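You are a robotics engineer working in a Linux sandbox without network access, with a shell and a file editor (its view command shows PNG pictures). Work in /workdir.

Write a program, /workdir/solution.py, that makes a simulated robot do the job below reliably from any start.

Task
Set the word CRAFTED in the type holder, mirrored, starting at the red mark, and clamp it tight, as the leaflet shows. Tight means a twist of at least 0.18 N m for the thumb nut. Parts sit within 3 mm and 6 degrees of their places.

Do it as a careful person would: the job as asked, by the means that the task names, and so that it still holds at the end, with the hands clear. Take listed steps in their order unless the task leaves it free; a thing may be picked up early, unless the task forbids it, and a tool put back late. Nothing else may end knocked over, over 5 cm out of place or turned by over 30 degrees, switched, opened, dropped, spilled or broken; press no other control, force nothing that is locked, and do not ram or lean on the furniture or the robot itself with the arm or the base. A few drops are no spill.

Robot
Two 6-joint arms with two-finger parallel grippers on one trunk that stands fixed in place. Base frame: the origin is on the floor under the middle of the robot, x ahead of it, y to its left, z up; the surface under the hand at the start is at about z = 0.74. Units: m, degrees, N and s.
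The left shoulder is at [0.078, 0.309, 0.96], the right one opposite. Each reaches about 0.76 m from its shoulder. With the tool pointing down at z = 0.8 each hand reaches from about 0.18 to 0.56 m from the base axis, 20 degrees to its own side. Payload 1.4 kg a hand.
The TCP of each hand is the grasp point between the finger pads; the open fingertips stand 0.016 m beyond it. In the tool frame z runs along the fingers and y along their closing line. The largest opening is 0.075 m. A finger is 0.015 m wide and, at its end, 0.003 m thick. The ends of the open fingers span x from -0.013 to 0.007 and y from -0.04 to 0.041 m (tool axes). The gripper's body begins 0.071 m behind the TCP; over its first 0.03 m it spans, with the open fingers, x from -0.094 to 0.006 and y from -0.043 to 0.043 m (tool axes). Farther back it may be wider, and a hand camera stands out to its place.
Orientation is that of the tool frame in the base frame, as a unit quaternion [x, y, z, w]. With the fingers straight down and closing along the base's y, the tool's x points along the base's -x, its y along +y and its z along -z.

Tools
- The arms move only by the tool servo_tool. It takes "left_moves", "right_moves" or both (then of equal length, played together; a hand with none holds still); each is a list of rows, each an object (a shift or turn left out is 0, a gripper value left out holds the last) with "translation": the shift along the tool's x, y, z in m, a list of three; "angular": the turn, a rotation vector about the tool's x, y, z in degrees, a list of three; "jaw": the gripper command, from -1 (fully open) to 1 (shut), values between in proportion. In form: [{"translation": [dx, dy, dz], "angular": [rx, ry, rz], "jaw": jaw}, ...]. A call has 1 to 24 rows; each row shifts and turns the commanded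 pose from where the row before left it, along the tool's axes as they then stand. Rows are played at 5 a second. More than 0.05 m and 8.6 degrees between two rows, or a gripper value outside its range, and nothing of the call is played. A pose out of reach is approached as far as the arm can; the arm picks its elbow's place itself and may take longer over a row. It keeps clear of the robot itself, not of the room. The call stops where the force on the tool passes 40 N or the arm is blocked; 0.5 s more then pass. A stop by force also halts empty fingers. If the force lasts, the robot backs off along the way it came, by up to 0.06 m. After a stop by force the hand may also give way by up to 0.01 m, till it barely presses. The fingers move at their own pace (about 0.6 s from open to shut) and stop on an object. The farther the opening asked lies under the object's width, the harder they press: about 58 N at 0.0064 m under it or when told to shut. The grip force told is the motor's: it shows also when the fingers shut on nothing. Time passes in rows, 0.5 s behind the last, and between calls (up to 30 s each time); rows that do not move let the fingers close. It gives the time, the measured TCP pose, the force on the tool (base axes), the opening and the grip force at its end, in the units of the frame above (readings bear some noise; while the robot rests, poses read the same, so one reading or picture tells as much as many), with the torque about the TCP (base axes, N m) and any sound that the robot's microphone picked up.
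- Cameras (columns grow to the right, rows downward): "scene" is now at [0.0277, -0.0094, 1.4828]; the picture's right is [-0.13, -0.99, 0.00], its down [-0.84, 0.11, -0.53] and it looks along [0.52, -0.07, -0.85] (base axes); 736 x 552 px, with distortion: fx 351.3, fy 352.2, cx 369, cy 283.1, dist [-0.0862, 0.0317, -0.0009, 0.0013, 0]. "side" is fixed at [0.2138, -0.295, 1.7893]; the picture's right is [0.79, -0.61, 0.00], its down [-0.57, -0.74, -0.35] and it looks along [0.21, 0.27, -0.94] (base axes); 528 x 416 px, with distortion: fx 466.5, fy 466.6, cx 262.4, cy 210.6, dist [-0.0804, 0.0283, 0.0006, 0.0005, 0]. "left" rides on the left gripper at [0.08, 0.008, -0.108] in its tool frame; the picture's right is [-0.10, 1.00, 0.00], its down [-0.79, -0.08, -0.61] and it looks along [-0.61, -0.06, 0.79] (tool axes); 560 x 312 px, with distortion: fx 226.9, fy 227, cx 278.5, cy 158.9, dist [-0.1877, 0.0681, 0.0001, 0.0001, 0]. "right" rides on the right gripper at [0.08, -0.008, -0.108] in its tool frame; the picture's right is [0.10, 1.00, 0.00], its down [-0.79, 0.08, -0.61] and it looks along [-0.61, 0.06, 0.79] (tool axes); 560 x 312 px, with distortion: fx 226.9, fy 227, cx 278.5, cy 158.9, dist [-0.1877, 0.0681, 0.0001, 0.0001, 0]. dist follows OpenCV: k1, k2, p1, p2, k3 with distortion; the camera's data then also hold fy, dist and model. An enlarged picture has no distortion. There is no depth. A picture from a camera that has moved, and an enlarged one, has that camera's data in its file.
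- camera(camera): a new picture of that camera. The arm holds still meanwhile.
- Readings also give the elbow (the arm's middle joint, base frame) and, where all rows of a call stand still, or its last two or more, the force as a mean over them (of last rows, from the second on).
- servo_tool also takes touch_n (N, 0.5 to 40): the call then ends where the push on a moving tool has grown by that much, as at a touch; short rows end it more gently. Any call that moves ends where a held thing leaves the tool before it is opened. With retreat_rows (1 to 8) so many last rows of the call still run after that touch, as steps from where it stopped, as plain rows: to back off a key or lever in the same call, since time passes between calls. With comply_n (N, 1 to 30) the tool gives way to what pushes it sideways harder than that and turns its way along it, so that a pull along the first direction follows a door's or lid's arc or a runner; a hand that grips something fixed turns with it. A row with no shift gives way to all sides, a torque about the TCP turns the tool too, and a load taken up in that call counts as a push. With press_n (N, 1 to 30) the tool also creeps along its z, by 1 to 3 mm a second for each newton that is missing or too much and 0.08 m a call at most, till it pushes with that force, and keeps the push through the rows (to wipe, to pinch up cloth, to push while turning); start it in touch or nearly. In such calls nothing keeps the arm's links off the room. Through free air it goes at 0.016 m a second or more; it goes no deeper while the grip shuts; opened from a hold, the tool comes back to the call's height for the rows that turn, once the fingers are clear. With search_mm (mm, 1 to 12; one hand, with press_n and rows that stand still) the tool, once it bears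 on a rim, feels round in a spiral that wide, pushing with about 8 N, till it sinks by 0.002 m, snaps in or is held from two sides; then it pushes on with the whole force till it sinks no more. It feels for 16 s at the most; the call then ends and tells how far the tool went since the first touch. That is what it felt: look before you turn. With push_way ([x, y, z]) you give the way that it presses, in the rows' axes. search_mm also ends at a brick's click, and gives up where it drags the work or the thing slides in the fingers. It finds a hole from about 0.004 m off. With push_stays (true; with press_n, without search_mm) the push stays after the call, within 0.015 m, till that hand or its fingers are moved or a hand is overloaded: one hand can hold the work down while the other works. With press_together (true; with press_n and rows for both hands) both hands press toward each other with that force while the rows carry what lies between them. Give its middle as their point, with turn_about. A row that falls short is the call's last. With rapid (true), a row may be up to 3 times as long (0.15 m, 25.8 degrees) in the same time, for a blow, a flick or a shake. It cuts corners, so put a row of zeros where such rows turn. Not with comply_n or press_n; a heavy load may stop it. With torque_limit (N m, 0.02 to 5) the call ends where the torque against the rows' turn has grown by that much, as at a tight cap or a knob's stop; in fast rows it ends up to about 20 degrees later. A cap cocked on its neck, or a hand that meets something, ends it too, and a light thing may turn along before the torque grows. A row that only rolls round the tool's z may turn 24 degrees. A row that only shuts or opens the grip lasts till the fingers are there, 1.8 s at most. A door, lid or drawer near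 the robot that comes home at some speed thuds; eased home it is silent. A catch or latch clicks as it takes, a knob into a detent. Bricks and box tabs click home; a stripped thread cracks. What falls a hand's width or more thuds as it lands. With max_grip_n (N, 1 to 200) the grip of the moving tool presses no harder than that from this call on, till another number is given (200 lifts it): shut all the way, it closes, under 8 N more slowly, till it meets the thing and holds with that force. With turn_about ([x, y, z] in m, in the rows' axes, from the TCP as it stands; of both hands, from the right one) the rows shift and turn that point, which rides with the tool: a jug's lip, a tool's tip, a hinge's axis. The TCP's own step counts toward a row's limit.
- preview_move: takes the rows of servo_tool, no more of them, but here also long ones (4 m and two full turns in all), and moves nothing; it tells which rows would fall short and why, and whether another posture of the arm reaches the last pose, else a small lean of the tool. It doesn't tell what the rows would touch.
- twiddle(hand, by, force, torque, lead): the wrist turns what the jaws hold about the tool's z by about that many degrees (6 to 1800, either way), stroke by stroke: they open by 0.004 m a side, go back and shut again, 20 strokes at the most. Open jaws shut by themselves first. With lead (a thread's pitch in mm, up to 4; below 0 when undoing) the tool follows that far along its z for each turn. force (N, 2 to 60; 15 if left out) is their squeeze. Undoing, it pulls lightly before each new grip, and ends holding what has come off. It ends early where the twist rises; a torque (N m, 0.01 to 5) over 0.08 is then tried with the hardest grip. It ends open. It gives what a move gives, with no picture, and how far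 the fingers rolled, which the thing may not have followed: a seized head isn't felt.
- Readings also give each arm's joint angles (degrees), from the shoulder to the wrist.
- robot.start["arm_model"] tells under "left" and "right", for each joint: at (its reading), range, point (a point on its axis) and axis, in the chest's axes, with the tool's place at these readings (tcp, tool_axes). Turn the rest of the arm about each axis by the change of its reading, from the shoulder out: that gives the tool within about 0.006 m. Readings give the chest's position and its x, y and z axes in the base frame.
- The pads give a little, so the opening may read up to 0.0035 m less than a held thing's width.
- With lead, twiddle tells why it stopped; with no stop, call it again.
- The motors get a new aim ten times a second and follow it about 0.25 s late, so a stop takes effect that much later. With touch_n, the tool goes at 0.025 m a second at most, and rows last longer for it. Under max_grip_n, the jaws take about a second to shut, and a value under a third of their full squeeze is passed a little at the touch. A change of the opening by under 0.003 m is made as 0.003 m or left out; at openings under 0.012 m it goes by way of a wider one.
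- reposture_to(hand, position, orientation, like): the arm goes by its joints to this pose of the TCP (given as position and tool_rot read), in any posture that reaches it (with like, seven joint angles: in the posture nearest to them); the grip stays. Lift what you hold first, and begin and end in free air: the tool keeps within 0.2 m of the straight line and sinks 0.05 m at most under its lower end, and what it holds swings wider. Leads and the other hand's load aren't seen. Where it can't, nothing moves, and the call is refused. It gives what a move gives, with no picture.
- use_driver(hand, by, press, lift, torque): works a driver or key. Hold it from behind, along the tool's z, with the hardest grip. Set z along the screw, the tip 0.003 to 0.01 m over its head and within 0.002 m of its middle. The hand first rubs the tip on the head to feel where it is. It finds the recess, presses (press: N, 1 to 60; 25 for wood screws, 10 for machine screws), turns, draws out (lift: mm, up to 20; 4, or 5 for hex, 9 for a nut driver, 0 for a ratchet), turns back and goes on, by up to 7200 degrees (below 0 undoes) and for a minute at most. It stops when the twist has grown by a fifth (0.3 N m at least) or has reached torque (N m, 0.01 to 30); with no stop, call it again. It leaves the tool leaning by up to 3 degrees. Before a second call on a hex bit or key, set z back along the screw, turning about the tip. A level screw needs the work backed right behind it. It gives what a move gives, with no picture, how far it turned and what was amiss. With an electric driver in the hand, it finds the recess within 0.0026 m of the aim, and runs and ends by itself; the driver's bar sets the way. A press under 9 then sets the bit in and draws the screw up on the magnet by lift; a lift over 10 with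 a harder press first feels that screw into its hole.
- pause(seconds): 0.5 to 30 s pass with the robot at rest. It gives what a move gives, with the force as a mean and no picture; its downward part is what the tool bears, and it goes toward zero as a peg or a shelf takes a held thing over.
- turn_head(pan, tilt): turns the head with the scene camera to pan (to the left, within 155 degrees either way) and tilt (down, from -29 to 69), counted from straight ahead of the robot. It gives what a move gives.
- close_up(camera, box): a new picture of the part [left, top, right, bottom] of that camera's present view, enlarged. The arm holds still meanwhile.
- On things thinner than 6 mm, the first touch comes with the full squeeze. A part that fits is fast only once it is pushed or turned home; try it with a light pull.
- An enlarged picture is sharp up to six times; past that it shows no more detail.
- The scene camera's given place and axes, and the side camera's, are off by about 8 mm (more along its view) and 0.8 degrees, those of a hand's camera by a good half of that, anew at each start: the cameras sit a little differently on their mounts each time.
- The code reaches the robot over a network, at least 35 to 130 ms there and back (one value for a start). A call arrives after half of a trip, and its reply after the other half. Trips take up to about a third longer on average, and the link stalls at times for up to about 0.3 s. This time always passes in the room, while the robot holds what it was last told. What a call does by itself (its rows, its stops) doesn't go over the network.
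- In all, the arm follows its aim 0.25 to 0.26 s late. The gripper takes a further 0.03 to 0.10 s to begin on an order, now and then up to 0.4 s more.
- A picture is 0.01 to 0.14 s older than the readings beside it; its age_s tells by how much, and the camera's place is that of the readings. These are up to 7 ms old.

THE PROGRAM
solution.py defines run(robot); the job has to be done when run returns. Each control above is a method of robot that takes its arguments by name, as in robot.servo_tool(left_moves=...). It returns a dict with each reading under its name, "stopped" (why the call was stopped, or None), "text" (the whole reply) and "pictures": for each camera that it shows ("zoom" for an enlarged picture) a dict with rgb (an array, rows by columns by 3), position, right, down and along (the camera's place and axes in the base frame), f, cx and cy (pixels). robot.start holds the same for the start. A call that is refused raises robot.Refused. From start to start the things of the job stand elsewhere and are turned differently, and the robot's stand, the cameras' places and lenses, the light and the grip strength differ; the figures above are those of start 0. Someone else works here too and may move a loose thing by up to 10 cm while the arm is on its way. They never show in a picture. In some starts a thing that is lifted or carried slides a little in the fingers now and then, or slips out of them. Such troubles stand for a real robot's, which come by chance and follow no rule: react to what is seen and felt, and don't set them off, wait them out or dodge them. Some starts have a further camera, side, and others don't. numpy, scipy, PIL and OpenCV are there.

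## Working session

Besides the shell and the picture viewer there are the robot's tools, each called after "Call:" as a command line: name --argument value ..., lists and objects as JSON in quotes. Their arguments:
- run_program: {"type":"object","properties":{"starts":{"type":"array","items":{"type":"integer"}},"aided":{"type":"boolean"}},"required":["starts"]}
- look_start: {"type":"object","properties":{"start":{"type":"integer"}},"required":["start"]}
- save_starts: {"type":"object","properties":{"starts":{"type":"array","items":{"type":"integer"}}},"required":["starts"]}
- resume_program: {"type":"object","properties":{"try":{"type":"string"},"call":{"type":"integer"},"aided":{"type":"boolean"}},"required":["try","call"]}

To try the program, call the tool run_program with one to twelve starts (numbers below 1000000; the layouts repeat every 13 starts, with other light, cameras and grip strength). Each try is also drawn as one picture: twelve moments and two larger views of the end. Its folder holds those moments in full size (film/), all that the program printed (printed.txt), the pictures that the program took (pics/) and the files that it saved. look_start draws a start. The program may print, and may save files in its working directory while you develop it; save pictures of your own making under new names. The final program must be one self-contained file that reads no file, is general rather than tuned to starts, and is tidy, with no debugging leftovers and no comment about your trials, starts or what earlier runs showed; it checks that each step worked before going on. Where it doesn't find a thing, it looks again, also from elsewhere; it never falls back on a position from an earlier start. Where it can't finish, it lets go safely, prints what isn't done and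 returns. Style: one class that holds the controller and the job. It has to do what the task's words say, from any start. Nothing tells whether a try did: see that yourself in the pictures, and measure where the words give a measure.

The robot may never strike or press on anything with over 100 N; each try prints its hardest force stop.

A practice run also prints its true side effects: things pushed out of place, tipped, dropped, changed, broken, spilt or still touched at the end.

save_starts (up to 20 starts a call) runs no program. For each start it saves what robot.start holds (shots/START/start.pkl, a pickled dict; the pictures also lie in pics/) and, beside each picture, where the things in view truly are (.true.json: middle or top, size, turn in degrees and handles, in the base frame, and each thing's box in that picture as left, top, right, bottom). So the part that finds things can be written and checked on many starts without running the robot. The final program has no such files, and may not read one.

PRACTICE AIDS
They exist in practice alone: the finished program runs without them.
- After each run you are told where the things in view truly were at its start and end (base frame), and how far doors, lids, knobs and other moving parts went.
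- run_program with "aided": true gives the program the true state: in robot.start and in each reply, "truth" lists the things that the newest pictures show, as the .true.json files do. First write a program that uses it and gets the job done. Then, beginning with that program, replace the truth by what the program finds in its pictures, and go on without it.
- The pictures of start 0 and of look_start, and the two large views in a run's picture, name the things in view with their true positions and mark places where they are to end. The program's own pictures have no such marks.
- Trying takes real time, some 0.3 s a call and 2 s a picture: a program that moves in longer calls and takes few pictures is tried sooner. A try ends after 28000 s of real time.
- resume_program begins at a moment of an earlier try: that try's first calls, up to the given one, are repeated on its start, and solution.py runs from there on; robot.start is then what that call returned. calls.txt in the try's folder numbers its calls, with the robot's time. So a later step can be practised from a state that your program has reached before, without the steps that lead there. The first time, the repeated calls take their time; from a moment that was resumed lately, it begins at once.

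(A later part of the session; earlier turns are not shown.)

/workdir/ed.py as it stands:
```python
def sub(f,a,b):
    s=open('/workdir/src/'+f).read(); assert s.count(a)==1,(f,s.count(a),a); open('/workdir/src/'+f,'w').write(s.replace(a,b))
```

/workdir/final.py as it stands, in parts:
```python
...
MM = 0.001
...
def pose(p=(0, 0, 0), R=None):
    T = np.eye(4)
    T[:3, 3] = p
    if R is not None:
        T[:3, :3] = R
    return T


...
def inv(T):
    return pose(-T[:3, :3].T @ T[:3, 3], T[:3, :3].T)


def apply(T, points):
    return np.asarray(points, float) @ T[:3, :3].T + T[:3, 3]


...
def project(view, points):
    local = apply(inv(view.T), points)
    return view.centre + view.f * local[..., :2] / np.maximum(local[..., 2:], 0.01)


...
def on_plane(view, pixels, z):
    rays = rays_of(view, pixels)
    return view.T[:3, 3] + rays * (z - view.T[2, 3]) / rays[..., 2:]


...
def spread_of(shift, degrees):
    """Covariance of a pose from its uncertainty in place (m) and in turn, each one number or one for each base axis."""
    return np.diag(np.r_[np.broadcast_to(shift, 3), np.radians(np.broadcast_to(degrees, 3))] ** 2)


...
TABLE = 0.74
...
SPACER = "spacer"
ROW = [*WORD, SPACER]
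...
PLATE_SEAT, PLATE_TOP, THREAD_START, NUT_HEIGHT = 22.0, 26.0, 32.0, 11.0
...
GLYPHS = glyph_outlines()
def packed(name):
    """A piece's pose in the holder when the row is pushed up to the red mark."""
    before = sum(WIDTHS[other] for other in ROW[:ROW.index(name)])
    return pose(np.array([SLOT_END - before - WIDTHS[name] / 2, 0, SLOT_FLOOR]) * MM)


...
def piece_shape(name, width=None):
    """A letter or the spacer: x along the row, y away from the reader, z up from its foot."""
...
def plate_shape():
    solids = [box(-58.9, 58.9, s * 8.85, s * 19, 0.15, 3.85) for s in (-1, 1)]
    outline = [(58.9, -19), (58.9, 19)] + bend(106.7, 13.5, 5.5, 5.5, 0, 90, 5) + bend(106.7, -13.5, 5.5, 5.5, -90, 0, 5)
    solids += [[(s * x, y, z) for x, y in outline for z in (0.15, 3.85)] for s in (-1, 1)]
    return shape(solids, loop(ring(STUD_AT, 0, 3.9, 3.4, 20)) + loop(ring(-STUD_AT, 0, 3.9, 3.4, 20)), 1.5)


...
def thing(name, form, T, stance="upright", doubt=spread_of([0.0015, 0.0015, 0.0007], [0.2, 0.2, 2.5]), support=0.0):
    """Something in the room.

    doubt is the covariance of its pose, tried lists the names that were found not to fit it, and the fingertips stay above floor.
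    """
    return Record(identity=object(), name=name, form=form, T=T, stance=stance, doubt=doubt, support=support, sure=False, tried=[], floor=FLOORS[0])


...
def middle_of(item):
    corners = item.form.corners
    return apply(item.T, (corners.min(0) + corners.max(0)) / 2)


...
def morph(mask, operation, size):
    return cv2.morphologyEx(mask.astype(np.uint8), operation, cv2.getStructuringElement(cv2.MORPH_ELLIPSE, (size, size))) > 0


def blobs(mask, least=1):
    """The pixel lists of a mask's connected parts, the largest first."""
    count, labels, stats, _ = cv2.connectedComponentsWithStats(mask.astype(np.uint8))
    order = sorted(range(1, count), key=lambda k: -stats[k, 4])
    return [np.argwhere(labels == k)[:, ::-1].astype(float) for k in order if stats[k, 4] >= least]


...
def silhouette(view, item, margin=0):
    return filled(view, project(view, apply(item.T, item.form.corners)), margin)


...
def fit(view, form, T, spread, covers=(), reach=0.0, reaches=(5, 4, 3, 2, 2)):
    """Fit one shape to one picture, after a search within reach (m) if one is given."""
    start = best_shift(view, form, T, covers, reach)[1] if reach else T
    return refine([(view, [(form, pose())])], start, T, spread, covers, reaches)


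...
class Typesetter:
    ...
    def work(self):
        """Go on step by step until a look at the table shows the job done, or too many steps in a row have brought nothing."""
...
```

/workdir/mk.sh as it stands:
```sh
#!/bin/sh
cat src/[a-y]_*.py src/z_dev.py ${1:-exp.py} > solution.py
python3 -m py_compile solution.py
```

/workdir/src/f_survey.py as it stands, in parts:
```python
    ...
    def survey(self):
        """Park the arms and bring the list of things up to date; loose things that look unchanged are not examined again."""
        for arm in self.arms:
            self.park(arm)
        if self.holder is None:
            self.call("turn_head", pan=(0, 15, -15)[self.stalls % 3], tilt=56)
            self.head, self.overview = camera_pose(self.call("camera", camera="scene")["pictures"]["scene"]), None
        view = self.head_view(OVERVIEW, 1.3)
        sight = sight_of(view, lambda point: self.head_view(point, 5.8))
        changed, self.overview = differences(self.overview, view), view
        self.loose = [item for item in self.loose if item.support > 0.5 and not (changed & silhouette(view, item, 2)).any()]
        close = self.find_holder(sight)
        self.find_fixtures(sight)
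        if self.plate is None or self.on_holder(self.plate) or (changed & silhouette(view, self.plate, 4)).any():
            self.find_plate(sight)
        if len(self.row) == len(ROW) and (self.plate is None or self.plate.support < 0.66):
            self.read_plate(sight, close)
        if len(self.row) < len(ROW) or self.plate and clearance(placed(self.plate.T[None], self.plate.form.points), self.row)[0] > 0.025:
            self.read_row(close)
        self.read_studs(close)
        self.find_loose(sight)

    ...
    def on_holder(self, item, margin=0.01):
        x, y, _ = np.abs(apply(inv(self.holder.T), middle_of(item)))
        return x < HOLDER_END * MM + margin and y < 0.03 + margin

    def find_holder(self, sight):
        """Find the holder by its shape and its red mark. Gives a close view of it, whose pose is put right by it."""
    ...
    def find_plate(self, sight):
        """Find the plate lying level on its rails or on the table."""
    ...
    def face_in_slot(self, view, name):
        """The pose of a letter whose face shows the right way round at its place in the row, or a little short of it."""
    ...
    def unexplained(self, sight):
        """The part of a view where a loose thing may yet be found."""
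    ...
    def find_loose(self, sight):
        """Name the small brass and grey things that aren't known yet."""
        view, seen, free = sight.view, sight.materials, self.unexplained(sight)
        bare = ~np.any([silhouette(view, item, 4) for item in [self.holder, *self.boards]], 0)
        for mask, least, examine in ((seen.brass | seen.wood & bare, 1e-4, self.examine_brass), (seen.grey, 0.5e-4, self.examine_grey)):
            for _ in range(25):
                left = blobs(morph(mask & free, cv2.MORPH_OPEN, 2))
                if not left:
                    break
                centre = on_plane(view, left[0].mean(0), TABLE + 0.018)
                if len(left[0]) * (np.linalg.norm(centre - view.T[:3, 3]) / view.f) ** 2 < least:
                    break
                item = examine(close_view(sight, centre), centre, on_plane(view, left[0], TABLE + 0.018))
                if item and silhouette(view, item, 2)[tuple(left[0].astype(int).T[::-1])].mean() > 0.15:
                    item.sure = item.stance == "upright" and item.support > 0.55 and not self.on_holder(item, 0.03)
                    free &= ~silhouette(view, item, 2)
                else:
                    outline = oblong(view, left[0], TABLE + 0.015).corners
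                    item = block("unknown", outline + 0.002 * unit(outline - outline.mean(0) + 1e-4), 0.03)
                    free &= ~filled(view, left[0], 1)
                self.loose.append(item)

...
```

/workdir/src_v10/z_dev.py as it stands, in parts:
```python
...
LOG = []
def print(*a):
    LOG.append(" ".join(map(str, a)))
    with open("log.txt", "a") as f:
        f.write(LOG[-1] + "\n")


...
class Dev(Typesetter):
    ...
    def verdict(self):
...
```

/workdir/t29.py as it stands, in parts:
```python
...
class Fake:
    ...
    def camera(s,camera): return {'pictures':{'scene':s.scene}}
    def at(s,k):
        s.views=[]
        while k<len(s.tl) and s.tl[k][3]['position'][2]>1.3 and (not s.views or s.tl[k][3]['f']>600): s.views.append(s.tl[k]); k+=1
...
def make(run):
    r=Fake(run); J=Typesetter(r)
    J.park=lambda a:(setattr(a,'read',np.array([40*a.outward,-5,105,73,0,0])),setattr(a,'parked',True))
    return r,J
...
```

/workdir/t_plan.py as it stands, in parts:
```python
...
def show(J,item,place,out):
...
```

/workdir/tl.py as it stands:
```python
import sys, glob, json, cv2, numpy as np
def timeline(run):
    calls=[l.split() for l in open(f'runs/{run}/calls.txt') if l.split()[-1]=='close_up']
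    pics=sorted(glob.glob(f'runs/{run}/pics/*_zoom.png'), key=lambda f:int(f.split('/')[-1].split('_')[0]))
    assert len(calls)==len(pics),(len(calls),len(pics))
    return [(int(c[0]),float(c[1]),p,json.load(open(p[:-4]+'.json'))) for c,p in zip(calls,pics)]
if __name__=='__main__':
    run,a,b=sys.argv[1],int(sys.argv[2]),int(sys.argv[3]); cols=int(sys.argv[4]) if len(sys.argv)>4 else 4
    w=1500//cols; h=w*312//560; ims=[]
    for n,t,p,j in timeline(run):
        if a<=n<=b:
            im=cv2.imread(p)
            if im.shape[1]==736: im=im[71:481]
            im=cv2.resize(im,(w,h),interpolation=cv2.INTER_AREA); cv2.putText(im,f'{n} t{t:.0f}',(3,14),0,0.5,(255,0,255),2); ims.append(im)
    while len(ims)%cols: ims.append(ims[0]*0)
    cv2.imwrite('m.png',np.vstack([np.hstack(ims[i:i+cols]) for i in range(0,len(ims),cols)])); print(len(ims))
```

```bash
cd /workdir && cat > t31.py <<'E'
import sys; a=sys.argv[1:]; sys.argv=['x']
from t29 import *
def xs(J,view):
    holder=J.holder.T; prev=[]; out=[]
    for name in ROW:
        form,T=piece_shape(name),J.face_in_slot(view,name) if name in GLYPHS else holder@packed(name)
        if T is None: break
        covers=[(J.holder.form,holder),(plate_shape(),holder@pose([0,0,PLATE_SEAT*MM]))]+prev[-1:]
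        found=fit(view,form,T,spread_of([0.003,0.003,0.0001],[0.3,0.3,3]),covers,0.003*(name==SPACER))
        x,y,_=apply(inv(holder@packed(name)),found.T[:3,3]); prev.append((form,holder@packed(name)@pose([x,0,0])))
        if name!=SPACER or found.support>0.5: out.append(round(x*1e3,1))
    return out
for run in a:
    r,J=make(run); J.find_loose=J.find_plate=J.find_fixtures=J.read_studs=lambda *k:None; J.read_plate=lambda *k:None
    orig=J.read_row; res=[]
    J.read_row=lambda v:(res.append(xs(J,v)),orig(v))
    last=None; line=[]
    for k in r.wides:
        r.at(k); J.row=J.row[:7]
        try: J.survey()
        except InterruptedError: continue
        x=res[-1]
        if len(x)>=6 and (last is None or len(x)!=len(last) or abs(x[-1]-last[-1])>0.4): line.append((r.tl[k][0],len(x),x[5:])); last=x
        if len(x)==8: break
    print(run[-3:],' '.join(f'{n}:{x}' for n,l,x in line).replace('np.float64',''),flush=True)
E
export OMP_NUM_THREADS=1 OPENBLAS_NUM_THREADS=1; (python3 t31.py $(cd runs; ls -d 066_*) > a.txt &  python3 t31.py $(cd runs; ls -d 071_*) > b.txt; wait); cat a.txt b.txt | tr -d '()'
```

```text
118 380:[-1.0] 449:[-0.4, -1.3] 575:[-0.8, -1.0, -1.6]
119 278:[-0.8] 331:[-0.3, -0.5] 382:[-0.4, -0.5, -1.0]
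120 323:[-1.3] 378:[-1.0, -1.2] 415:[-1.1, -1.2, -0.7]
121 303:[-1.6] 405:[-1.0, -1.2] 474:[-0.8, -1.9, -2.6]
122 391:[-0.6] 472:[-0.2, -0.7] 547:[-0.2, -0.7, -1.4]
123 402:[-1.0] 531:[-1.1, -0.9] 571:[-0.5, -0.6, -1.5]
124 372:[-0.3] 426:[-0.1, -0.8] 551:[-0.2, -0.4, -0.6]
125 346:[-1.1] 376:[-0.3, -1.1] 427:[-0.3, -0.7, -1.0]
126 393:[-1.3] 444:[-0.4, -2.0, -1.6]
127 372:[-0.9] 431:[-0.7, -1.1] 487:[-0.9, -1.0, -0.7]
128 353:[-0.8] 405:[-0.5, -0.3] 444:[-0.2, -0.1, -1.0]
129 325:[-1.0] 370:[-0.5, -1.4] 439:[-0.9, -0.4, -0.3]
130 327:[-0.8] 361:[-0.3, -0.6] 397:[-0.8, -0.4, -2.8]
131 323:[-0.7] 373:[-0.7, -1.9] 560:[-0.8] 590:[-0.6, -1.1] 643:[-0.4, -0.7, -0.5]
132 288:[-0.6] 351:[-0.3, -0.5] 414:[-0.2, -0.7, -1.0]
133 345:[-0.8] 412:[-0.7, -0.7] 452:[-0.6, -0.7, -1.2]
134 300:[-0.8] 391:[-1.1, -0.8] 424:[-0.8, -2.1, -2.1]
135 399:[-0.3] 466:[0.0, -0.9] 546:[0.1, -0.1, 0.2]
136 387:[-1.1] 551:[-1.2, -0.9] 621:[-0.7, -0.5, -0.5]
137 361:[-0.3] 411:[-0.3, -0.3] 446:[-0.5, -0.4, -2.7]
138 362:[-0.6] 392:[-0.3, -0.8] 431:[-0.3, -0.7, -0.5]
139 364:[-0.2] 424:[0.2, -0.7] 490:[0.2, -0.6, -0.8]
140 327:[-1.1] 378:[-0.8, -0.7] 423:[-0.6, -0.6, -0.3]
141 318:[-1.1] 371:[-1.0, -0.5] 412:[-0.8, -0.5, -1.5]
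```

```bash
cd /workdir && cat > t32.py <<'E'
import sys; a=sys.argv[1:]; sys.argv=['x']
from t29 import *
run=a[0]; r,J=make(run)
fl=J.find_loose
def dbg(sight):
    view,seen,free=sight.view,sight.materials,J.unexplained(sight)
    im=view.rgb[:,:,::-1].astype(np.uint8); m=seen.brass&free
    c=project(view,J.holder.T[:3,3]).astype(int); sl=np.s_[c[1]-30:c[1]+25,c[0]-65:c[0]+65]
    out=[im[sl]]+[np.repeat(k[sl][...,None],3,2).astype(np.uint8)*255 for k in (seen.brass,seen.wood,free,m,morph(m,cv2.MORPH_OPEN,2))]
    cv2.imwrite('m.png',cv2.resize(np.vstack([np.hstack(out[:3]),np.hstack(out[3:])]),None,fx=3.5,fy=3.5,interpolation=cv2.INTER_NEAREST))
    for b in blobs(morph(m,cv2.MORPH_OPEN,2)):
        centre=on_plane(view,b.mean(0),TABLE+0.018); print(centre.round(3),len(b),len(b)*(np.linalg.norm(centre-view.T[:3,3])/view.f)**2*1e6)
    fl(sight)
for k in r.wides:
    n=r.tl[k][0]
    if not (k==r.wides[0] or n==int(a[1])): continue
    r.at(k); J.find_loose=dbg if n>20 else fl; J.survey()
E
python3 t32.py 071_start131 373
```

```text
[0.528 0.172 0.758] 145 486.29039407330094
[0.474 0.167 0.758] 106 332.3332165216949
[ 0.518 -0.059  0.758] 27 86.42903258645893
[0.493 0.173 0.758] 5 16.07332937755878
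[ 0.533 -0.061  0.758] 3 9.797626284761995
```

View /workdir/m.png

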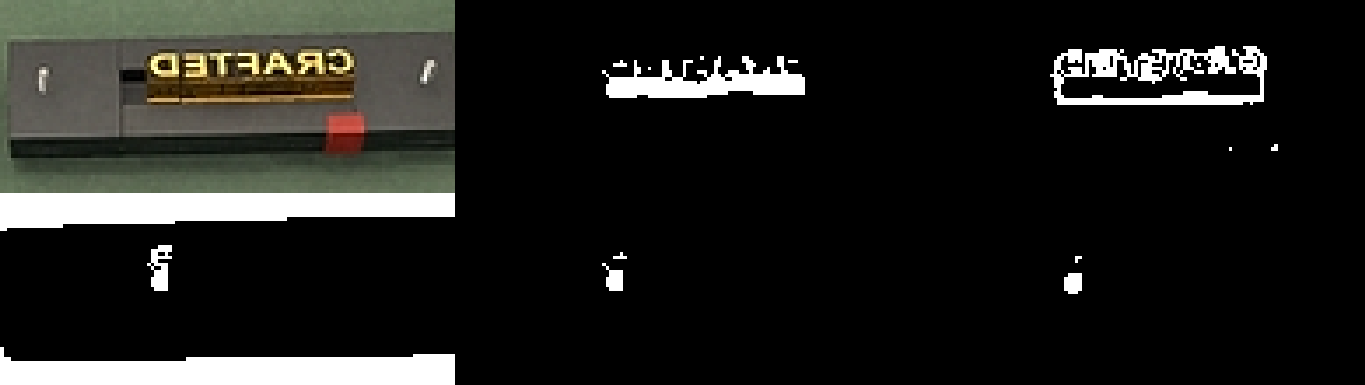

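```bash
cd /workdir && cat > t33.py <<'E'
import sys; a=sys.argv[1:]; sys.argv=['x']
from t29 import *
for run in a:
    r,J=make(run); res=[]
    def dbg(sight):
        view,seen,free=sight.view,sight.materials,J.unexplained(sight)
        bare = ~np.any([silhouette(view, item, 4) for item in [J.holder, *J.boards]], 0)
        bare2 = ~np.any([silhouette(view, item, 4) for item in J.boards], 0) & (bare | silhouette(view,J.holder))
        out=[]
        for m in (seen.brass|seen.wood&bare, seen.brass|seen.wood&bare2):
            big=0
            for b in blobs(morph(m&free,cv2.MORPH_OPEN,2)):
                c=on_plane(view,b.mean(0),TABLE+0.018); x,y,_=np.abs(apply(inv(J.holder.T),c))
                if x<0.125 and y<0.04: big=max(big,len(b)*(np.linalg.norm(c-view.T[:3,3])/view.f)**2*1e6)
            out.append(round(big))
        res.append(out)
    J.find_loose=dbg; J.read_plate=lambda *k:None; J.find_plate=lambda *k:None; line=[]
    for k in r.wides[:-4]:
        r.at(k)
        try: J.survey()
        except InterruptedError: continue
        if max(res[-1])>25: line.append((r.tl[k][0],len(J.row),res[-1]))
    print(run[-3:],line,flush=True)
E
export OMP_NUM_THREADS=1 OPENBLAS_NUM_THREADS=1; (python3 t33.py $(cd runs; ls -d 066_*) > a.txt &  python3 t33.py $(cd runs; ls -d 071_*) > b.txt; wait); cat a.txt b.txt
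```

```text
118 [(449, 6, [88, 172])]
119 []
120 []
121 [(405, 6, [80, 80]), (474, 6, [71, 71]), (512, 6, [33, 139]), (537, 6, [30, 139])]
122 []
123 []
124 []
125 []
126 [(444, 6, [118, 118]), (464, 6, [121, 121]), (471, 6, [118, 118])]
127 []
128 []
129 [(370, 6, [123, 248])]
130 []
131 [(373, 6, [86, 103]), (429, 6, [96, 112])]
132 []
133 []
134 []
135 []
136 []
137 []
138 []
139 []
140 []
141 []
```

```bash
cd /workdir && cat exp_res.tpl; cat mkr.sh; cat exp_sp.tpl | head -40; cat lg.sh; grep -n "def read_row" -A 24 src/f_survey.py; grep -n "def look_around" -A 14 src/f_survey.py; sed -n 60,110p src/z_dev.py | cut -c1-220
```

```text
class Done(Exception):
    pass


class Short(Dev):
    def survey(self):
        super().survey()
        if len(self.missing()) <= GOAL:
            raise Done


def run(robot):
    J = Short.load(robot, "STATE")
    J.calls = 0
    J.loose, J.overview = [], None
    J.resync()
    with suppress(Done):
        J.work()
    J.verdict()
#!/bin/sh
sed "s#GOAL#$2#; s#STATE#$1#" exp_res.tpl > exp_tmp.py && ./mk.sh exp_tmp.py


class Done(Exception):
    pass


class Sp(Dev):
    def set_piece(self, arm, place):
        aim = place @ pose([-0.8 * MM, 0, 0])
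        for by in (0.006, 0.0105) * 5:
            self.line_up(arm, aim, 0.033, (0.0015, 0.0015))
            self.line_up(arm, aim, 0.015, (0.0012, 0.0009))
            off = self.offset(arm, place)[:3, 3]
            left = self.lower(arm, off[2])
            again = None
            if left > 0.004:
                self.slide(arm, by)
                force = np.round(self.reply[arm.name + "_ft_force"], 0).tolist()
                again = round(self.lower(arm, self.offset(arm, place)[2, 3]) * 1e3, 1), force
            builtins.print(by, (off * 1e3).round(1), round(left * 1e3, 1), again)
            self.relax(arm)
        raise Done


def run(robot):
    J = Sp.load(robot, "STATE")
    J.calls = 0
    J.resync()
    with suppress(Done):
        J.work()
    J.verdict()
#!/bin/sh
# lg.sh run_start [pattern-to-drop]
grep -v "EXTRA close_up" runs/$1/log.txt | sed 's/out of reach, approached as far as the arm can/OOR/; s/EXTRA servo_tool//' | grep -v "${2:- face }" | cut -c1-${W:-190}
148:    def read_row(self, view):
149-        """The pieces that stand in the slot in their order. One that is short of its place counts if the next one can push it up."""
150-        holder, known, self.row = self.holder.T, len(self.row), []
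151-        for index, name in enumerate(ROW):
152-            form, T = piece_shape(name), self.face_in_slot(view, name) if name in GLYPHS else holder @ packed(name)
153-            if T is None:
154-                break
155-            covers = [(self.holder.form, holder), (plate_shape(), holder @ pose([0, 0, PLATE_SEAT * MM]))]
156-            covers += [(item.form, item.T) for item in self.row[-1:]]
157-            found = fit(view, form, T, spread_of([0.003, 0.003, 0.0001], [0.3, 0.3, 3]), covers, 0.003 * (name == SPACER))
158-            x, y, _ = apply(inv(holder @ packed(name)), found.T[:3, 3])
159-            play = 0.003 if index < known or name == SPACER else min(0.0012 + 0.0004 * self.stalls, 0.0026)
160-            room = sum(WIDTHS[other] for other in ROW[index + 2:]) * MM - 0.008
161-            self.note2("row", name, round(found.support, 2), round(x * 1e3, 1), round(y * 1e3, 1))
162-            if name == SPACER and (found.support < 0.5 or any(item.name == SPACER and item.sure for item in self.loose)):
163-                break
164-            if found.support < 0.35 or abs(y) > 0.0013 or not -max(play, room) < x < 0.003:
165-                break
166-            self.row.append(thing(name, form, holder @ packed(name) @ pose([x, 0, 0])))
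167-
168-    def face_in_slot(self, view, name):
169-        """The pose of a letter whose face shows the right way round at its place in the row, or a little short of it."""
170-        T = self.holder.T @ packed(name)
171-        for short in (0.001, 0.007):
172-            match = read_face(view, apply(T, [-short, 0, 0]), T[2, 3] + 0.03, 0.004, name)
302:    def look_around(self):
303-        """Look over the table with the hands' cameras, for what the head doesn't show."""
304-        for arm in self.arms:
305-            for swing in (-35, -5, 25):
306-                self.hover(arm, np.array([swing * arm.outward, 20, 75, 55, 0, 0]), jaw=-1)
307-                ahead = self.tool(arm) @ arm.eye @ [0, 0, 0.2, 1]
308-                sight = sight_of(self.glance(arm, ahead[:3], 1.2), lambda point: self.glance(arm, point, 2.5))
309-                if self.plate is None:
310-                    self.find_plate(sight)
311-                self.find_loose(sight)
312-
313-    def find(self, name, near):
314-        """The loose thing of this name that is nearest to a place; doubtful things are inspected until one is sure."""
315-        for looked_around in (False, True):
316-            alike = [name] + ["brass"] * (name in GLYPHS) + ["unknown"] + [SPACER, "nut"] * (name not in GLYPHS and looked_around)
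            for it in self.obstacles():
                h = cv2.convexHull(project(v, apply(it.T, it.form.corners)).astype(np.int32))
                cv2.polylines(im, [h], True, (255, 0, 255))
                if it in self.loose: cv2.putText(im, it.name[:2], tuple(map(int, h[:, 0].min(0) - [0, 3])), 0, 0.4, (255, 255, 255))
            cv2.imwrite(f"v{self.calls:04d}_survey.jpg", im)
        self.dump(f"s{self.calls}.pkl")

    def call(self, control, **k):
        self.calls += 1
        if self.calls > 1800:
            self.calls = 0
            self.verdict()
            raise SystemError("too long")
        r = super().call(control, **k)
        if r.get("truth"):
            self.truth = r["truth"]
        extra = {a: b for a, b in r.items() if control not in ("close_up", "camera") and not a.startswith(("left_", "right_", "chest", "head", "text", "pictures", "truth", "stop")) and a != "t" and "allow a turn" not in 
        if extra:
            self.note("EXTRA", control, str(extra)[:300])
        if r.get("stopped"):
            self.note("STOP", control, r["stopped"])
        if "sound" in r.get("text", "") or "heard" in r.get("text", ""):
            self.note("SOUND", [l for l in r["text"].split("\n") if "sound" in l or "heard" in l])
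        return r

    def snap(self, tag, view, parts, covers=()):
        self.count += 1
        cv2.imwrite(f"v{self.calls:04d}_{tag}.jpg", overlay(view, parts, covers), [cv2.IMWRITE_JPEG_QUALITY, 90])

    def inspect(self, item, name):
        super().inspect(item, name)
        new = self.loose[-1]
        t = self.true_of(new)
        self.note("inspected", name, new.name, new.stance, round(new.support, 2), "lean", round(lean_of(new.T)), round(middle_of(new)[2], 3), t and (t["name"][-8:], t["centre"][2], t.get("tilt")))

    def true_of(self, item):
        m = middle_of(item)
        c = [t for t in self.truth if "board" not in t["name"] and "centre" in t]
        return min(c, key=lambda t: np.linalg.norm(m - t["centre"])) if c else None

    def look(self, arm, item, reach, view):
        before, tool = item.T, self.tool(arm)
        r = super().look(arm, item, reach, view)
        t = self.true_of(item) if item is not self.holder else None
        if t:
            last = self.__dict__.setdefault("lasts", {}).get(t["name"])
            if last and last[0] > self.calls - 14 and np.linalg.norm(np.subtract(last[1], t["centre"])) > 0.0015:
                self.note("MOVED", t["name"], (np.subtract(t["centre"], last[1]) * 1e3).round())
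            self.lasts[t["name"]] = (self.calls, t["centre"])
        if self.loud or not r or self.found.support < 0.58: self.note("look", arm.name[0], item.name, "ok" if r else "FAIL", round(self.found.support, 2), self.found.count, "item", gap(before, item.T), "tool", gap(tool, 
        self.snap("look_" + item.name, view, [(self.assembly(item), item.T)], self.covers(arm, item))
```

```bash
cd /workdir && python3 - <<'E'
from ed import sub
sub('f_survey.py','''        """The pieces that stand in the slot in their order. One that is short of its place counts if the next one can push it up."""''',
'''        """The pieces that stand in the slot in their order. One that is short of its place counts if the next can push it up; else it is loose."""''')
sub('f_survey.py','min(0.0012 + 0.0004 * self.stalls, 0.0026)','min(0.0016 + 0.0004 * self.stalls, 0.0026)')
sub('f_survey.py','''            if found.support < 0.35 or abs(y) > 0.0013 or not -max(play, room) < x < 0.003:
                break
            self.row.append(thing(name, form, holder @ packed(name) @ pose([x, 0, 0])))
''','''            if found.support < 0.35 or abs(y) > 0.0013:
                break
            piece = thing(name, form, holder @ packed(name) @ pose([x, 0, 0]))
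            if not -max(play, room) < x < 0.003:
                piece.sure = name in GLYPHS
                self.loose.append(piece)
                break
            self.row.append(piece)
''')
sub('f_survey.py','''        self.loose = [item for item in self.loose if item.support > 0.5 and not (changed & silhouette(view, item, 2)).any()]
''','''        self.loose = [item for item in self.loose
                      if item.support > 0.5 and not (changed & silhouette(view, item, 2)).any() and not self.on_holder(item)]
''')
sub('f_survey.py','''loose things that look unchanged are not examined again."""''','''what lies unchanged on the table is not examined again."""''')
sub('f_survey.py','''        """Look over the table with the hands' cameras, for what the head doesn't show."""
        for arm in self.arms:
''','''        """Look over the table with the hands' cameras, for what the head doesn't show. What seems to lie on the holder is only a hint."""
        known = len(self.loose)
        for arm in self.arms:
''')
sub('f_survey.py','''                    self.find_plate(sight)
                self.find_loose(sight)
''','''                    self.find_plate(sight)
                self.find_loose(sight)
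        for item in self.loose[known:]:
            item.support *= not self.on_holder(item)
''')
sub('f_survey.py','''        bare = ~np.any([silhouette(view, item, 4) for item in [self.holder, *self.boards]], 0)
        for mask, least, examine in ((seen.brass | seen.wood & bare, 1e-4, self.examine_brass)''','''        bare = ~np.any([silhouette(view, item, 4) for item in [self.holder, *self.boards]], 0)
        for mask, least, examine in ((seen.brass | seen.wood & bare, 0.65e-4, self.examine_brass)''')
E
grep -n "self.holder is None\|self.holder = \|self.holder, self.plate" src/*.py; python3 build.py; sed -n 1,30p build.py
```

```text
src/e_job.py:53:        self.holder = self.plate = self.plate_home = self.turning = None
src/e_job.py:226:        items = [self.holder, self.plate, *self.row, *self.nuts.values(), *self.loose, *self.fixtures]
src/f_survey.py:11:        if self.holder is None:
src/f_survey.py:84:            self.holder, self.plate, self.plate_on, self.row, self.nuts = None, None, False, [], {}
src/f_survey.py:88:        if self.holder is None:
src/f_survey.py:92:        self.holder = thing("holder", form, level, doubt=spread_of([0.0015, 0.0015, 0.0005], [0.15, 0.15, 0.8]))
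2072 lines; longest 152
"""Builds final.py: the sources without the development notes."""
import ast, glob, sys
text = open('src/head.txt').read() + "".join(open(f).read() for f in sorted(glob.glob('src/[a-y]_*.py')))
lines = [l for l in text.split("\n") if not l.strip().startswith(("self.note(", "self.note2("))]
text = "\n".join(lines).rstrip("\n") + "\n\n\ndef run(robot):\n    Typesetter(robot).work()\n"
ast.parse(text)
open('final.py', 'w').write(text)
print(len(lines), "lines; longest", max(map(len, lines)))
```

```bash
cd /workdir && python3 - <<'E'
from ed import sub
sub('f_survey.py','''        self.loose = [item for item in self.loose
                      if item.support > 0.5 and not (changed & silhouette(view, item, 2)).any() and not self.on_holder(item)]
        close = self.find_holder(sight)
''','''        close = self.find_holder(sight)
        self.loose = [item for item in self.loose
                      if item.support > 0.5 and not (changed & silhouette(view, item, 2)).any() and not self.on_holder(item)]
''')
E
python3 build.py; ls -d runs/007_* | wc -l
cat > t34.py <<'E'
import sys; a=sys.argv[1:]; sys.argv=['x']
from t29 import *
for run in a:
    r,J=make(run); res=[]; fl=J.find_loose
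    def dbg(sight):
        fl(sight)
        view,seen,free=sight.view,sight.materials,J.unexplained(sight)
        for it in J.loose:
            if it.name=='unknown':
                c=middle_of(it); ext=np.ptp(it.form.corners,axis=0)
                res.append((round(c[0],2),round(c[1],2)))
    r.at(r.wides[0]); J.find_loose=dbg; J.survey()
    print(run[-3:],len(J.loose),''.join(sorted(i.name[0] for i in J.loose)),[tuple(map(float,k)) for k in res],flush=True)
E
export OMP_NUM_THREADS=1 OPENBLAS_NUM_THREADS=1; (python3 t34.py $(cd runs; ls -d 066_* 062_* 2>/dev/null) > a.txt &  python3 t34.py $(cd runs; ls -d 071_*) > b.txt; wait); cat a.txt b.txt; python3 t30.py 071_start131 370 380 | tail -1
```

```text
2072 lines; longest 152
10
130 12 ACDEFGPRTnns []
131 12 ACDEFGPRTnns []
132 12 CDEFGPRTbnns []
133 12 ADEFGPRTbnns []
134 13 ACEFGPRTbnnsu [(0.39, -0.61)]
135 13 ACDFGPRTbnnsu [(0.4, -0.6)]
136 12 ACDEFGPRbnns []
137 12 ACDEFGPRbnns []
138 12 ACDEFGPTbnns []
139 12 CDEFGPRTbnns []
140 12 ACDEFGPTbnns []
141 12 ADEFGPRTbnns []
373 6 [('D', 'u', 0.0, 'ON'), ('G', 'u', 1.0, ''), ('P', 'u', 0.9, ''), ('unknown', 'u', 0.0, ''), ('nut', 'u', 0.76, ''), ('unknown', 'u', 0.0, '')]Traceback (most recent call last):
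  File "/workdir/t34.py", line 4, in <module>
    r,J=make(run); res=[]; fl=J.find_loose
        ~~~~^^^^^
  File "/workdir/t29.py", line 24, in make
    r=Fake(run); J=Typesetter(r)
  File "/workdir/t29.py", line 9, in __init__
    s.tl=timeline(run); s.start=pickle.load(open(sorted(glob.glob('shots/*/start.pkl'))[0],'rb'))
         ~~~~~~~~^^^^^
  File "/workdir/tl.py", line 5, in timeline
    assert len(calls)==len(pics),(len(calls),len(pics))
           ^^^^^^^^^^^^^^^^^^^^^
AssertionError: (142, 14)
```

```bash
cd /workdir && cat > exp_tmp.py <<'E'


class Done(Exception):
    pass


class Short(Dev):
    def survey(self):
        super().survey()
        if len(self.row) == 8:
            raise Done


def run(robot):
    J = Short(robot)
    with suppress(Done):
        J.work()
    J.verdict()
    builtins.print("\n".join(l[:150] for l in LOG if " face " not in l and "EXTRA" not in l)[-2500:])
E
./mk.sh exp_tmp.py; sed -n 370,374p runs/071_start131/calls.txt
```

```text
370 747.9 s servo_tool
371 752.0 s servo_tool
372 752.8 s reposture_to
373 752.9 s close_up
374 753.1 s close_up
```

Call:
resume_program --try "071_start131" --call 372

```text
start 131: the program crashed; ended at 753 s after 0 calls; force stops 1, the hardest at 40 N; side effects: none; picture: runs/072_start131/film.png
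truly, at the start (base frame, m): type holder middle [0.515, -0.08, 0.758], turned -90.0 degrees; brass letter c middle [0.551, 0.249, 0.761], turned -28.0 degrees; brass letter r middle [0.746, 0.23, 0.755], turned 95.0 degrees; brass letter a middle [0.39, 0.151, 0.755], turned 16.0 degrees; brass letter f middle [0.588, 0.027, 0.755], turned -92.0 degrees; brass letter t middle [0.506, 0.11, 0.761], turned 32.0 degrees; brass letter e middle [0.472, 0.274, 0.761], turned -179.0 degrees; brass letter d middle [0.676, 0.186, 0.755], turned -99.0 degrees; blank spacer middle [0.393, -0.243, 0.752], turned 161.0 degrees; clamp plate middle [0.574, -0.335, 0.756], turned -90.0 degrees; thumb nut middle [0.504, -0.33, 0.751], turned 90.0 degrees; thumb nut middle [0.286, -0.336, 0.745], turned -81.0 degrees; brass letter p middle [0.483, 0.186, 0.761], turned 92.0 degrees; brass letter g middle [0.535, 0.189, 0.761], turned -91.0 degrees; letter board middle [0.535, 0.189, 0.743], turned -87.0 degrees; clamp plate board middle [0.539, -0.335, 0.747], turned -90.0 degrees
truly, at the end (base frame, m): type holder middle [0.515, -0.08, 0.758], turned -90.0 degrees; brass letter c middle [0.516, -0.131, 0.765], turned -90.0 degrees; brass letter r middle [0.516, -0.116, 0.765], turned -90.0 degrees; brass letter a middle [0.516, -0.1, 0.765], turned -90.0 degrees; brass letter f middle [0.516, -0.085, 0.765], turned -90.0 degrees; brass letter t middle [0.516, -0.072, 0.765], turned -90.0 degrees; brass letter e middle [0.516, -0.059, 0.765], turned -90.0 degrees; brass letter d middle [0.516, -0.043, 0.765], turned -90.0 degrees; blank spacer middle [0.393, -0.243, 0.752], turned 161.0 degrees; clamp plate middle [0.574, -0.335, 0.756], turned -90.0 degrees; thumb nut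 middle [0.504, -0.33, 0.751], turned 90.0 degrees; thumb nut middle [0.286, -0.336, 0.745], turned -81.0 degrees; yellow duster middle [0.541, 0.434, 0.75], its own corners [[0.682, 0.357, 0.741], [0.617, 0.542, 0.741], [0.438, 0.536, 0.743], [0.431, 0.359, 0.741]], 58% lying open; clamp plate board middle [0.539, -0.335, 0.747], turned -90.0 degrees; brass letter p middle [0.483, 0.186, 0.761], turned 92.0 degrees; brass letter g middle [0.536, 0.189, 0.761], turned -91.0 degrees
Traceback (most recent call last):
  File "solution.py", line 2306, in run
    J = Short(robot)
  File "solution.py", line 895, in __init__
    self.arms = [self.new_arm(name) for name in ARM_BASES]
                 ~~~~~~~~~~~~^^^^^^
  File "solution.py", line 911, in new_arm
    error=np.zeros(15), doubt=ARM_DOUBT.copy(), looked_from=q, eye=inv(T) @ camera_pose(self.lenses[name]),
                                                                                        ~~~~~~~~~~~^^^^^^
KeyError: 'left'
```

```bash
cd /workdir && python3 - <<'E'
s=open('exp_tmp.py').read()
s=s.replace("    J = Short(robot)\n","    robot.start['pictures'] = {c: robot.camera(camera=c)['pictures'][c] for c in ('scene', 'left', 'right')}\n    J = Short(robot)\n")
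open('exp_tmp.py','w').write(s); open('exp_fresh.py','w').write(s)
E
./mk.sh exp_tmp.py
```

```text
(no output)
```

Call:
resume_program --try "071_start131" --call 372

```text
start 131: the program ran to its end; ended at 1039 s after 134 calls; force stops 0; side effects: none; picture: runs/073_start131/film.png
truly, at the start (base frame, m): type holder middle [0.515, -0.08, 0.758], turned -90.0 degrees; brass letter c middle [0.551, 0.249, 0.761], turned -28.0 degrees; brass letter r middle [0.746, 0.23, 0.755], turned 95.0 degrees; brass letter a middle [0.39, 0.151, 0.755], turned 16.0 degrees; brass letter f middle [0.588, 0.027, 0.755], turned -92.0 degrees; brass letter t middle [0.506, 0.11, 0.761], turned 32.0 degrees; brass letter e middle [0.472, 0.274, 0.761], turned -179.0 degrees; brass letter d middle [0.676, 0.186, 0.755], turned -99.0 degrees; blank spacer middle [0.393, -0.243, 0.752], turned 161.0 degrees; clamp plate middle [0.574, -0.335, 0.756], turned -90.0 degrees; thumb nut middle [0.504, -0.33, 0.751], turned 90.0 degrees; thumb nut middle [0.286, -0.336, 0.745], turned -81.0 degrees; brass letter p middle [0.483, 0.186, 0.761], turned 92.0 degrees; brass letter g middle [0.535, 0.189, 0.761], turned -91.0 degrees; letter board middle [0.535, 0.189, 0.743], turned -87.0 degrees; clamp plate board middle [0.539, -0.335, 0.747], turned -90.0 degrees
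truly, at the end (base frame, m): type holder middle [0.515, -0.08, 0.758], turned -90.0 degrees; brass letter c middle [0.516, -0.131, 0.765], turned -90.0 degrees; brass letter r middle [0.516, -0.116, 0.765], turned -90.0 degrees; brass letter a middle [0.516, -0.1, 0.765], turned -90.0 degrees; brass letter f middle [0.516, -0.085, 0.765], turned -90.0 degrees; brass letter t middle [0.516, -0.072, 0.765], turned -90.0 degrees; brass letter e middle [0.516, -0.059, 0.765], turned -90.0 degrees; brass letter d middle [0.516, -0.044, 0.765], turned -90.0 degrees; blank spacer middle [0.516, -0.03, 0.762], turned -89.0 degrees; clamp plate middle [0.574, -0.335, 0.756], turned -90.0 degrees; thumb nut middle [0.504, -0.33, 0.751], turned 90.0 degrees; thumb nut middle [0.286, -0.336, 0.745], turned -81.0 degrees; yellow duster middle [0.541, 0.434, 0.75], its own corners [[0.682, 0.357, 0.741], [0.617, 0.542, 0.741], [0.438, 0.536, 0.743], [0.431, 0.359, 0.741]], 58% lying open; clamp plate board middle [0.539, -0.335, 0.747], turned -90.0 degrees; brass letter p middle [0.483, 0.186, 0.761], turned 92.0 degrees; brass letter g middle [0.536, 0.189, 0.761], turned -91.0 degrees
cpu 39; setbacks 0:  []
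[9 t758] plate 0.72 0.754 0.745
[9 t758] row C 0.79 -0.4 -0.2
[9 t758] row R 0.77 -0.4 -0.3
[9 t758] row A 0.71 -0.7 -0.4
[9 t758] row F 0.7 -1.3 -0.5
[9 t758] row T 0.73 -1.0 -0.4
[9 t758] row E 0.77 -0.7 -0.7
[9 t758] row D 0.82 -2.1 -0.0
[12 t758] survey 8 []
[42 t827] advance D upright right direct [30.0, 64.0, 51.0, 55.0, 13.0, -62.0]
[51 t855] take D [1.4 0.1 3. ]
[58 t876] take D [ 0.7 -1.2  0.6]
[67 t894] look r holder ok 0.57 938 item [ 0.5  0.3  0.2 -0.   0.  -0.2] tool [-1.6 -0.8 -3.7  0.3  0.1  0.1]
[70 t905] line_up D [-1.4  3.1 20.6  0.4 -0.3 -0.1]
[74 t920] line_up D [-0.3 -0.3 13.2 -0.2 -0.  -0.1]
[75 t926] lowered 0.0003
[85 t939] plate 0.74 0.754 0.745
[85 t939] row D 0.81 -1.9 -0.6
[85 t939] row spacer 0.36 -3.1 -1.4
[88 t939] survey 7 []
[88 t939] advance spacer upright right direct [10.0, 25.0, 127.0, 8.0, -8.0, 25.0]
[95 t961] take spacer [-0.5 -0.3  0.4]
[105 t982] line_up spacer [-0.5  1.4 34.7  0.3  0.3  0.2]
[111 t1000] line_up spacer [ 0.9 -1.3 13.4 -0.7  0.3 -0.1]
[118 t1023] line_up spacer [ 1.6 -0.3 12.1 -0.3  0.  -0. ]
[119 t1025] lowered 0.0014
[128 t1038] row spacer 0.77 -0.6 -0.3
[131 t1038] end
```

View /workdir/m1.png

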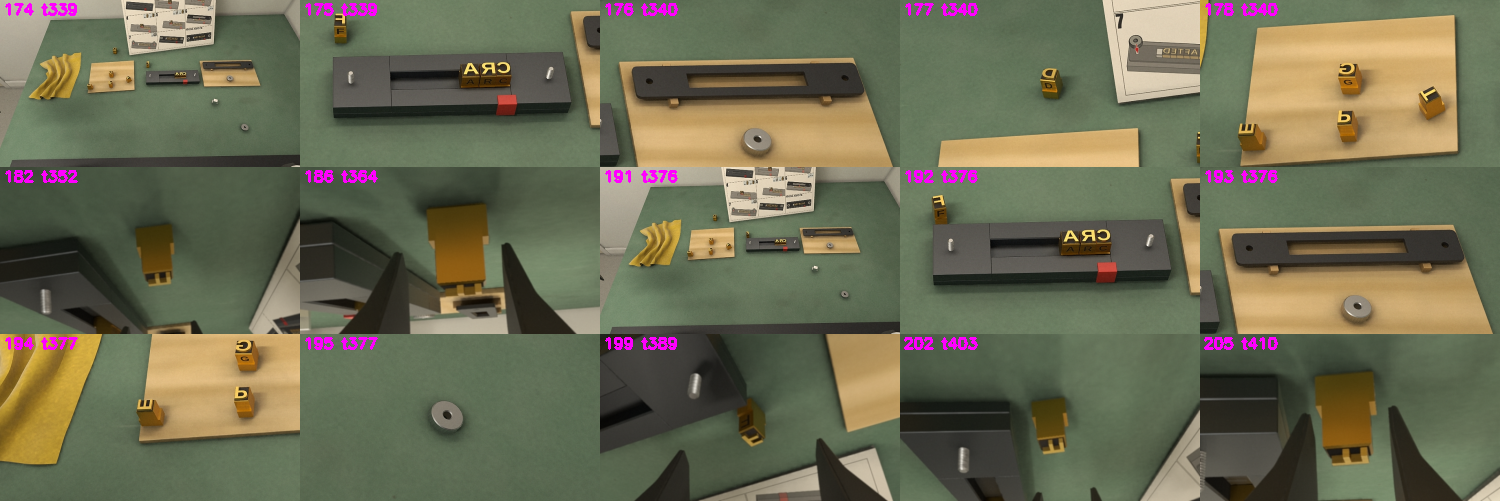

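```bash
cd /workdir && sed -n 178,192p runs/071_start131/calls.txt | tr '\n' ';'
```

```text
178 340.5 s close_up;179 343.3 s servo_tool;180 348.6 s servo_tool;181 352.2 s servo_tool;182 352.3 s close_up;183 356.0 s servo_tool;184 359.6 s servo_tool;185 363.6 s servo_tool;186 363.6 s close_up;187 367.9 s servo_tool;188 369.8 s servo_tool;189 374.7 s servo_tool;190 375.5 s reposture_to;191 375.6 s close_up;192 375.8 s close_up;
```

```bash
cd /workdir && python3 build.py && python3 chk.py && cp final.py final_v4.py && cp final.py solution.py && cp -r src src_v11 && python3 -c "import ast;ast.parse(open('solution.py').read())" && diff final_v3.py final_v4.py
```

```text
2072 lines; longest 152
unused top: ['__init__']
dups []
unused local examine_grey {'_points'}
1203c1203
<         """Park the arms and bring the list of things up to date; loose things that look unchanged are not examined again."""
---
>         """Park the arms and bring the list of things up to date; what lies unchanged on the table is not examined again."""
1212d1211
<         self.loose = [item for item in self.loose if item.support > 0.5 and not (changed & silhouette(view, item, 2)).any()]
1213a1213,1214
>         self.loose = [item for item in self.loose
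>                       if item.support > 0.5 and not (changed & silhouette(view, item, 2)).any() and not self.on_holder(item)]
1342c1343
<         """The pieces that stand in the slot in their order. One that is short of its place counts if the next one can push it up."""
---
>         """The pieces that stand in the slot in their order. One that is short of its place counts if the next can push it up; else it is loose."""
1352c1353
<             play = 0.003 if index < known or name == SPACER else min(0.0012 + 0.0004 * self.stalls, 0.0026)
---
>             play = 0.003 if index < known or name == SPACER else min(0.0016 + 0.0004 * self.stalls, 0.0026)
1356c1357
<             if found.support < 0.35 or abs(y) > 0.0013 or not -max(play, room) < x < 0.003:
---
>             if found.support < 0.35 or abs(y) > 0.0013:
1358c1359,1364
<             self.row.append(thing(name, form, holder @ packed(name) @ pose([x, 0, 0])))
---
>             piece = thing(name, form, holder @ packed(name) @ pose([x, 0, 0]))
>             if not -max(play, room) < x < 0.003:
>                 piece.sure = name in GLYPHS
>                 self.loose.append(piece)
>                 break
>             self.row.append(piece)
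1400c1406
<         for mask, least, examine in ((seen.brass | seen.wood & bare, 1e-4, self.examine_brass), (seen.grey, 0.5e-4, self.examine_grey)):
---
>         for mask, least, examine in ((seen.brass | seen.wood & bare, 0.65e-4, self.examine_brass), (seen.grey, 0.5e-4, self.examine_grey)):
1494c1500,1501
<         """Look over the table with the hands' cameras, for what the head doesn't show."""
---
>         """Look over the table with the hands' cameras, for what the head doesn't show. What seems to lie on the holder is only a hint."""
>         known = len(self.loose)
1502a1510,1511
>         for item in self.loose[known:]:
>             item.support *= not self.on_holder(item)
```

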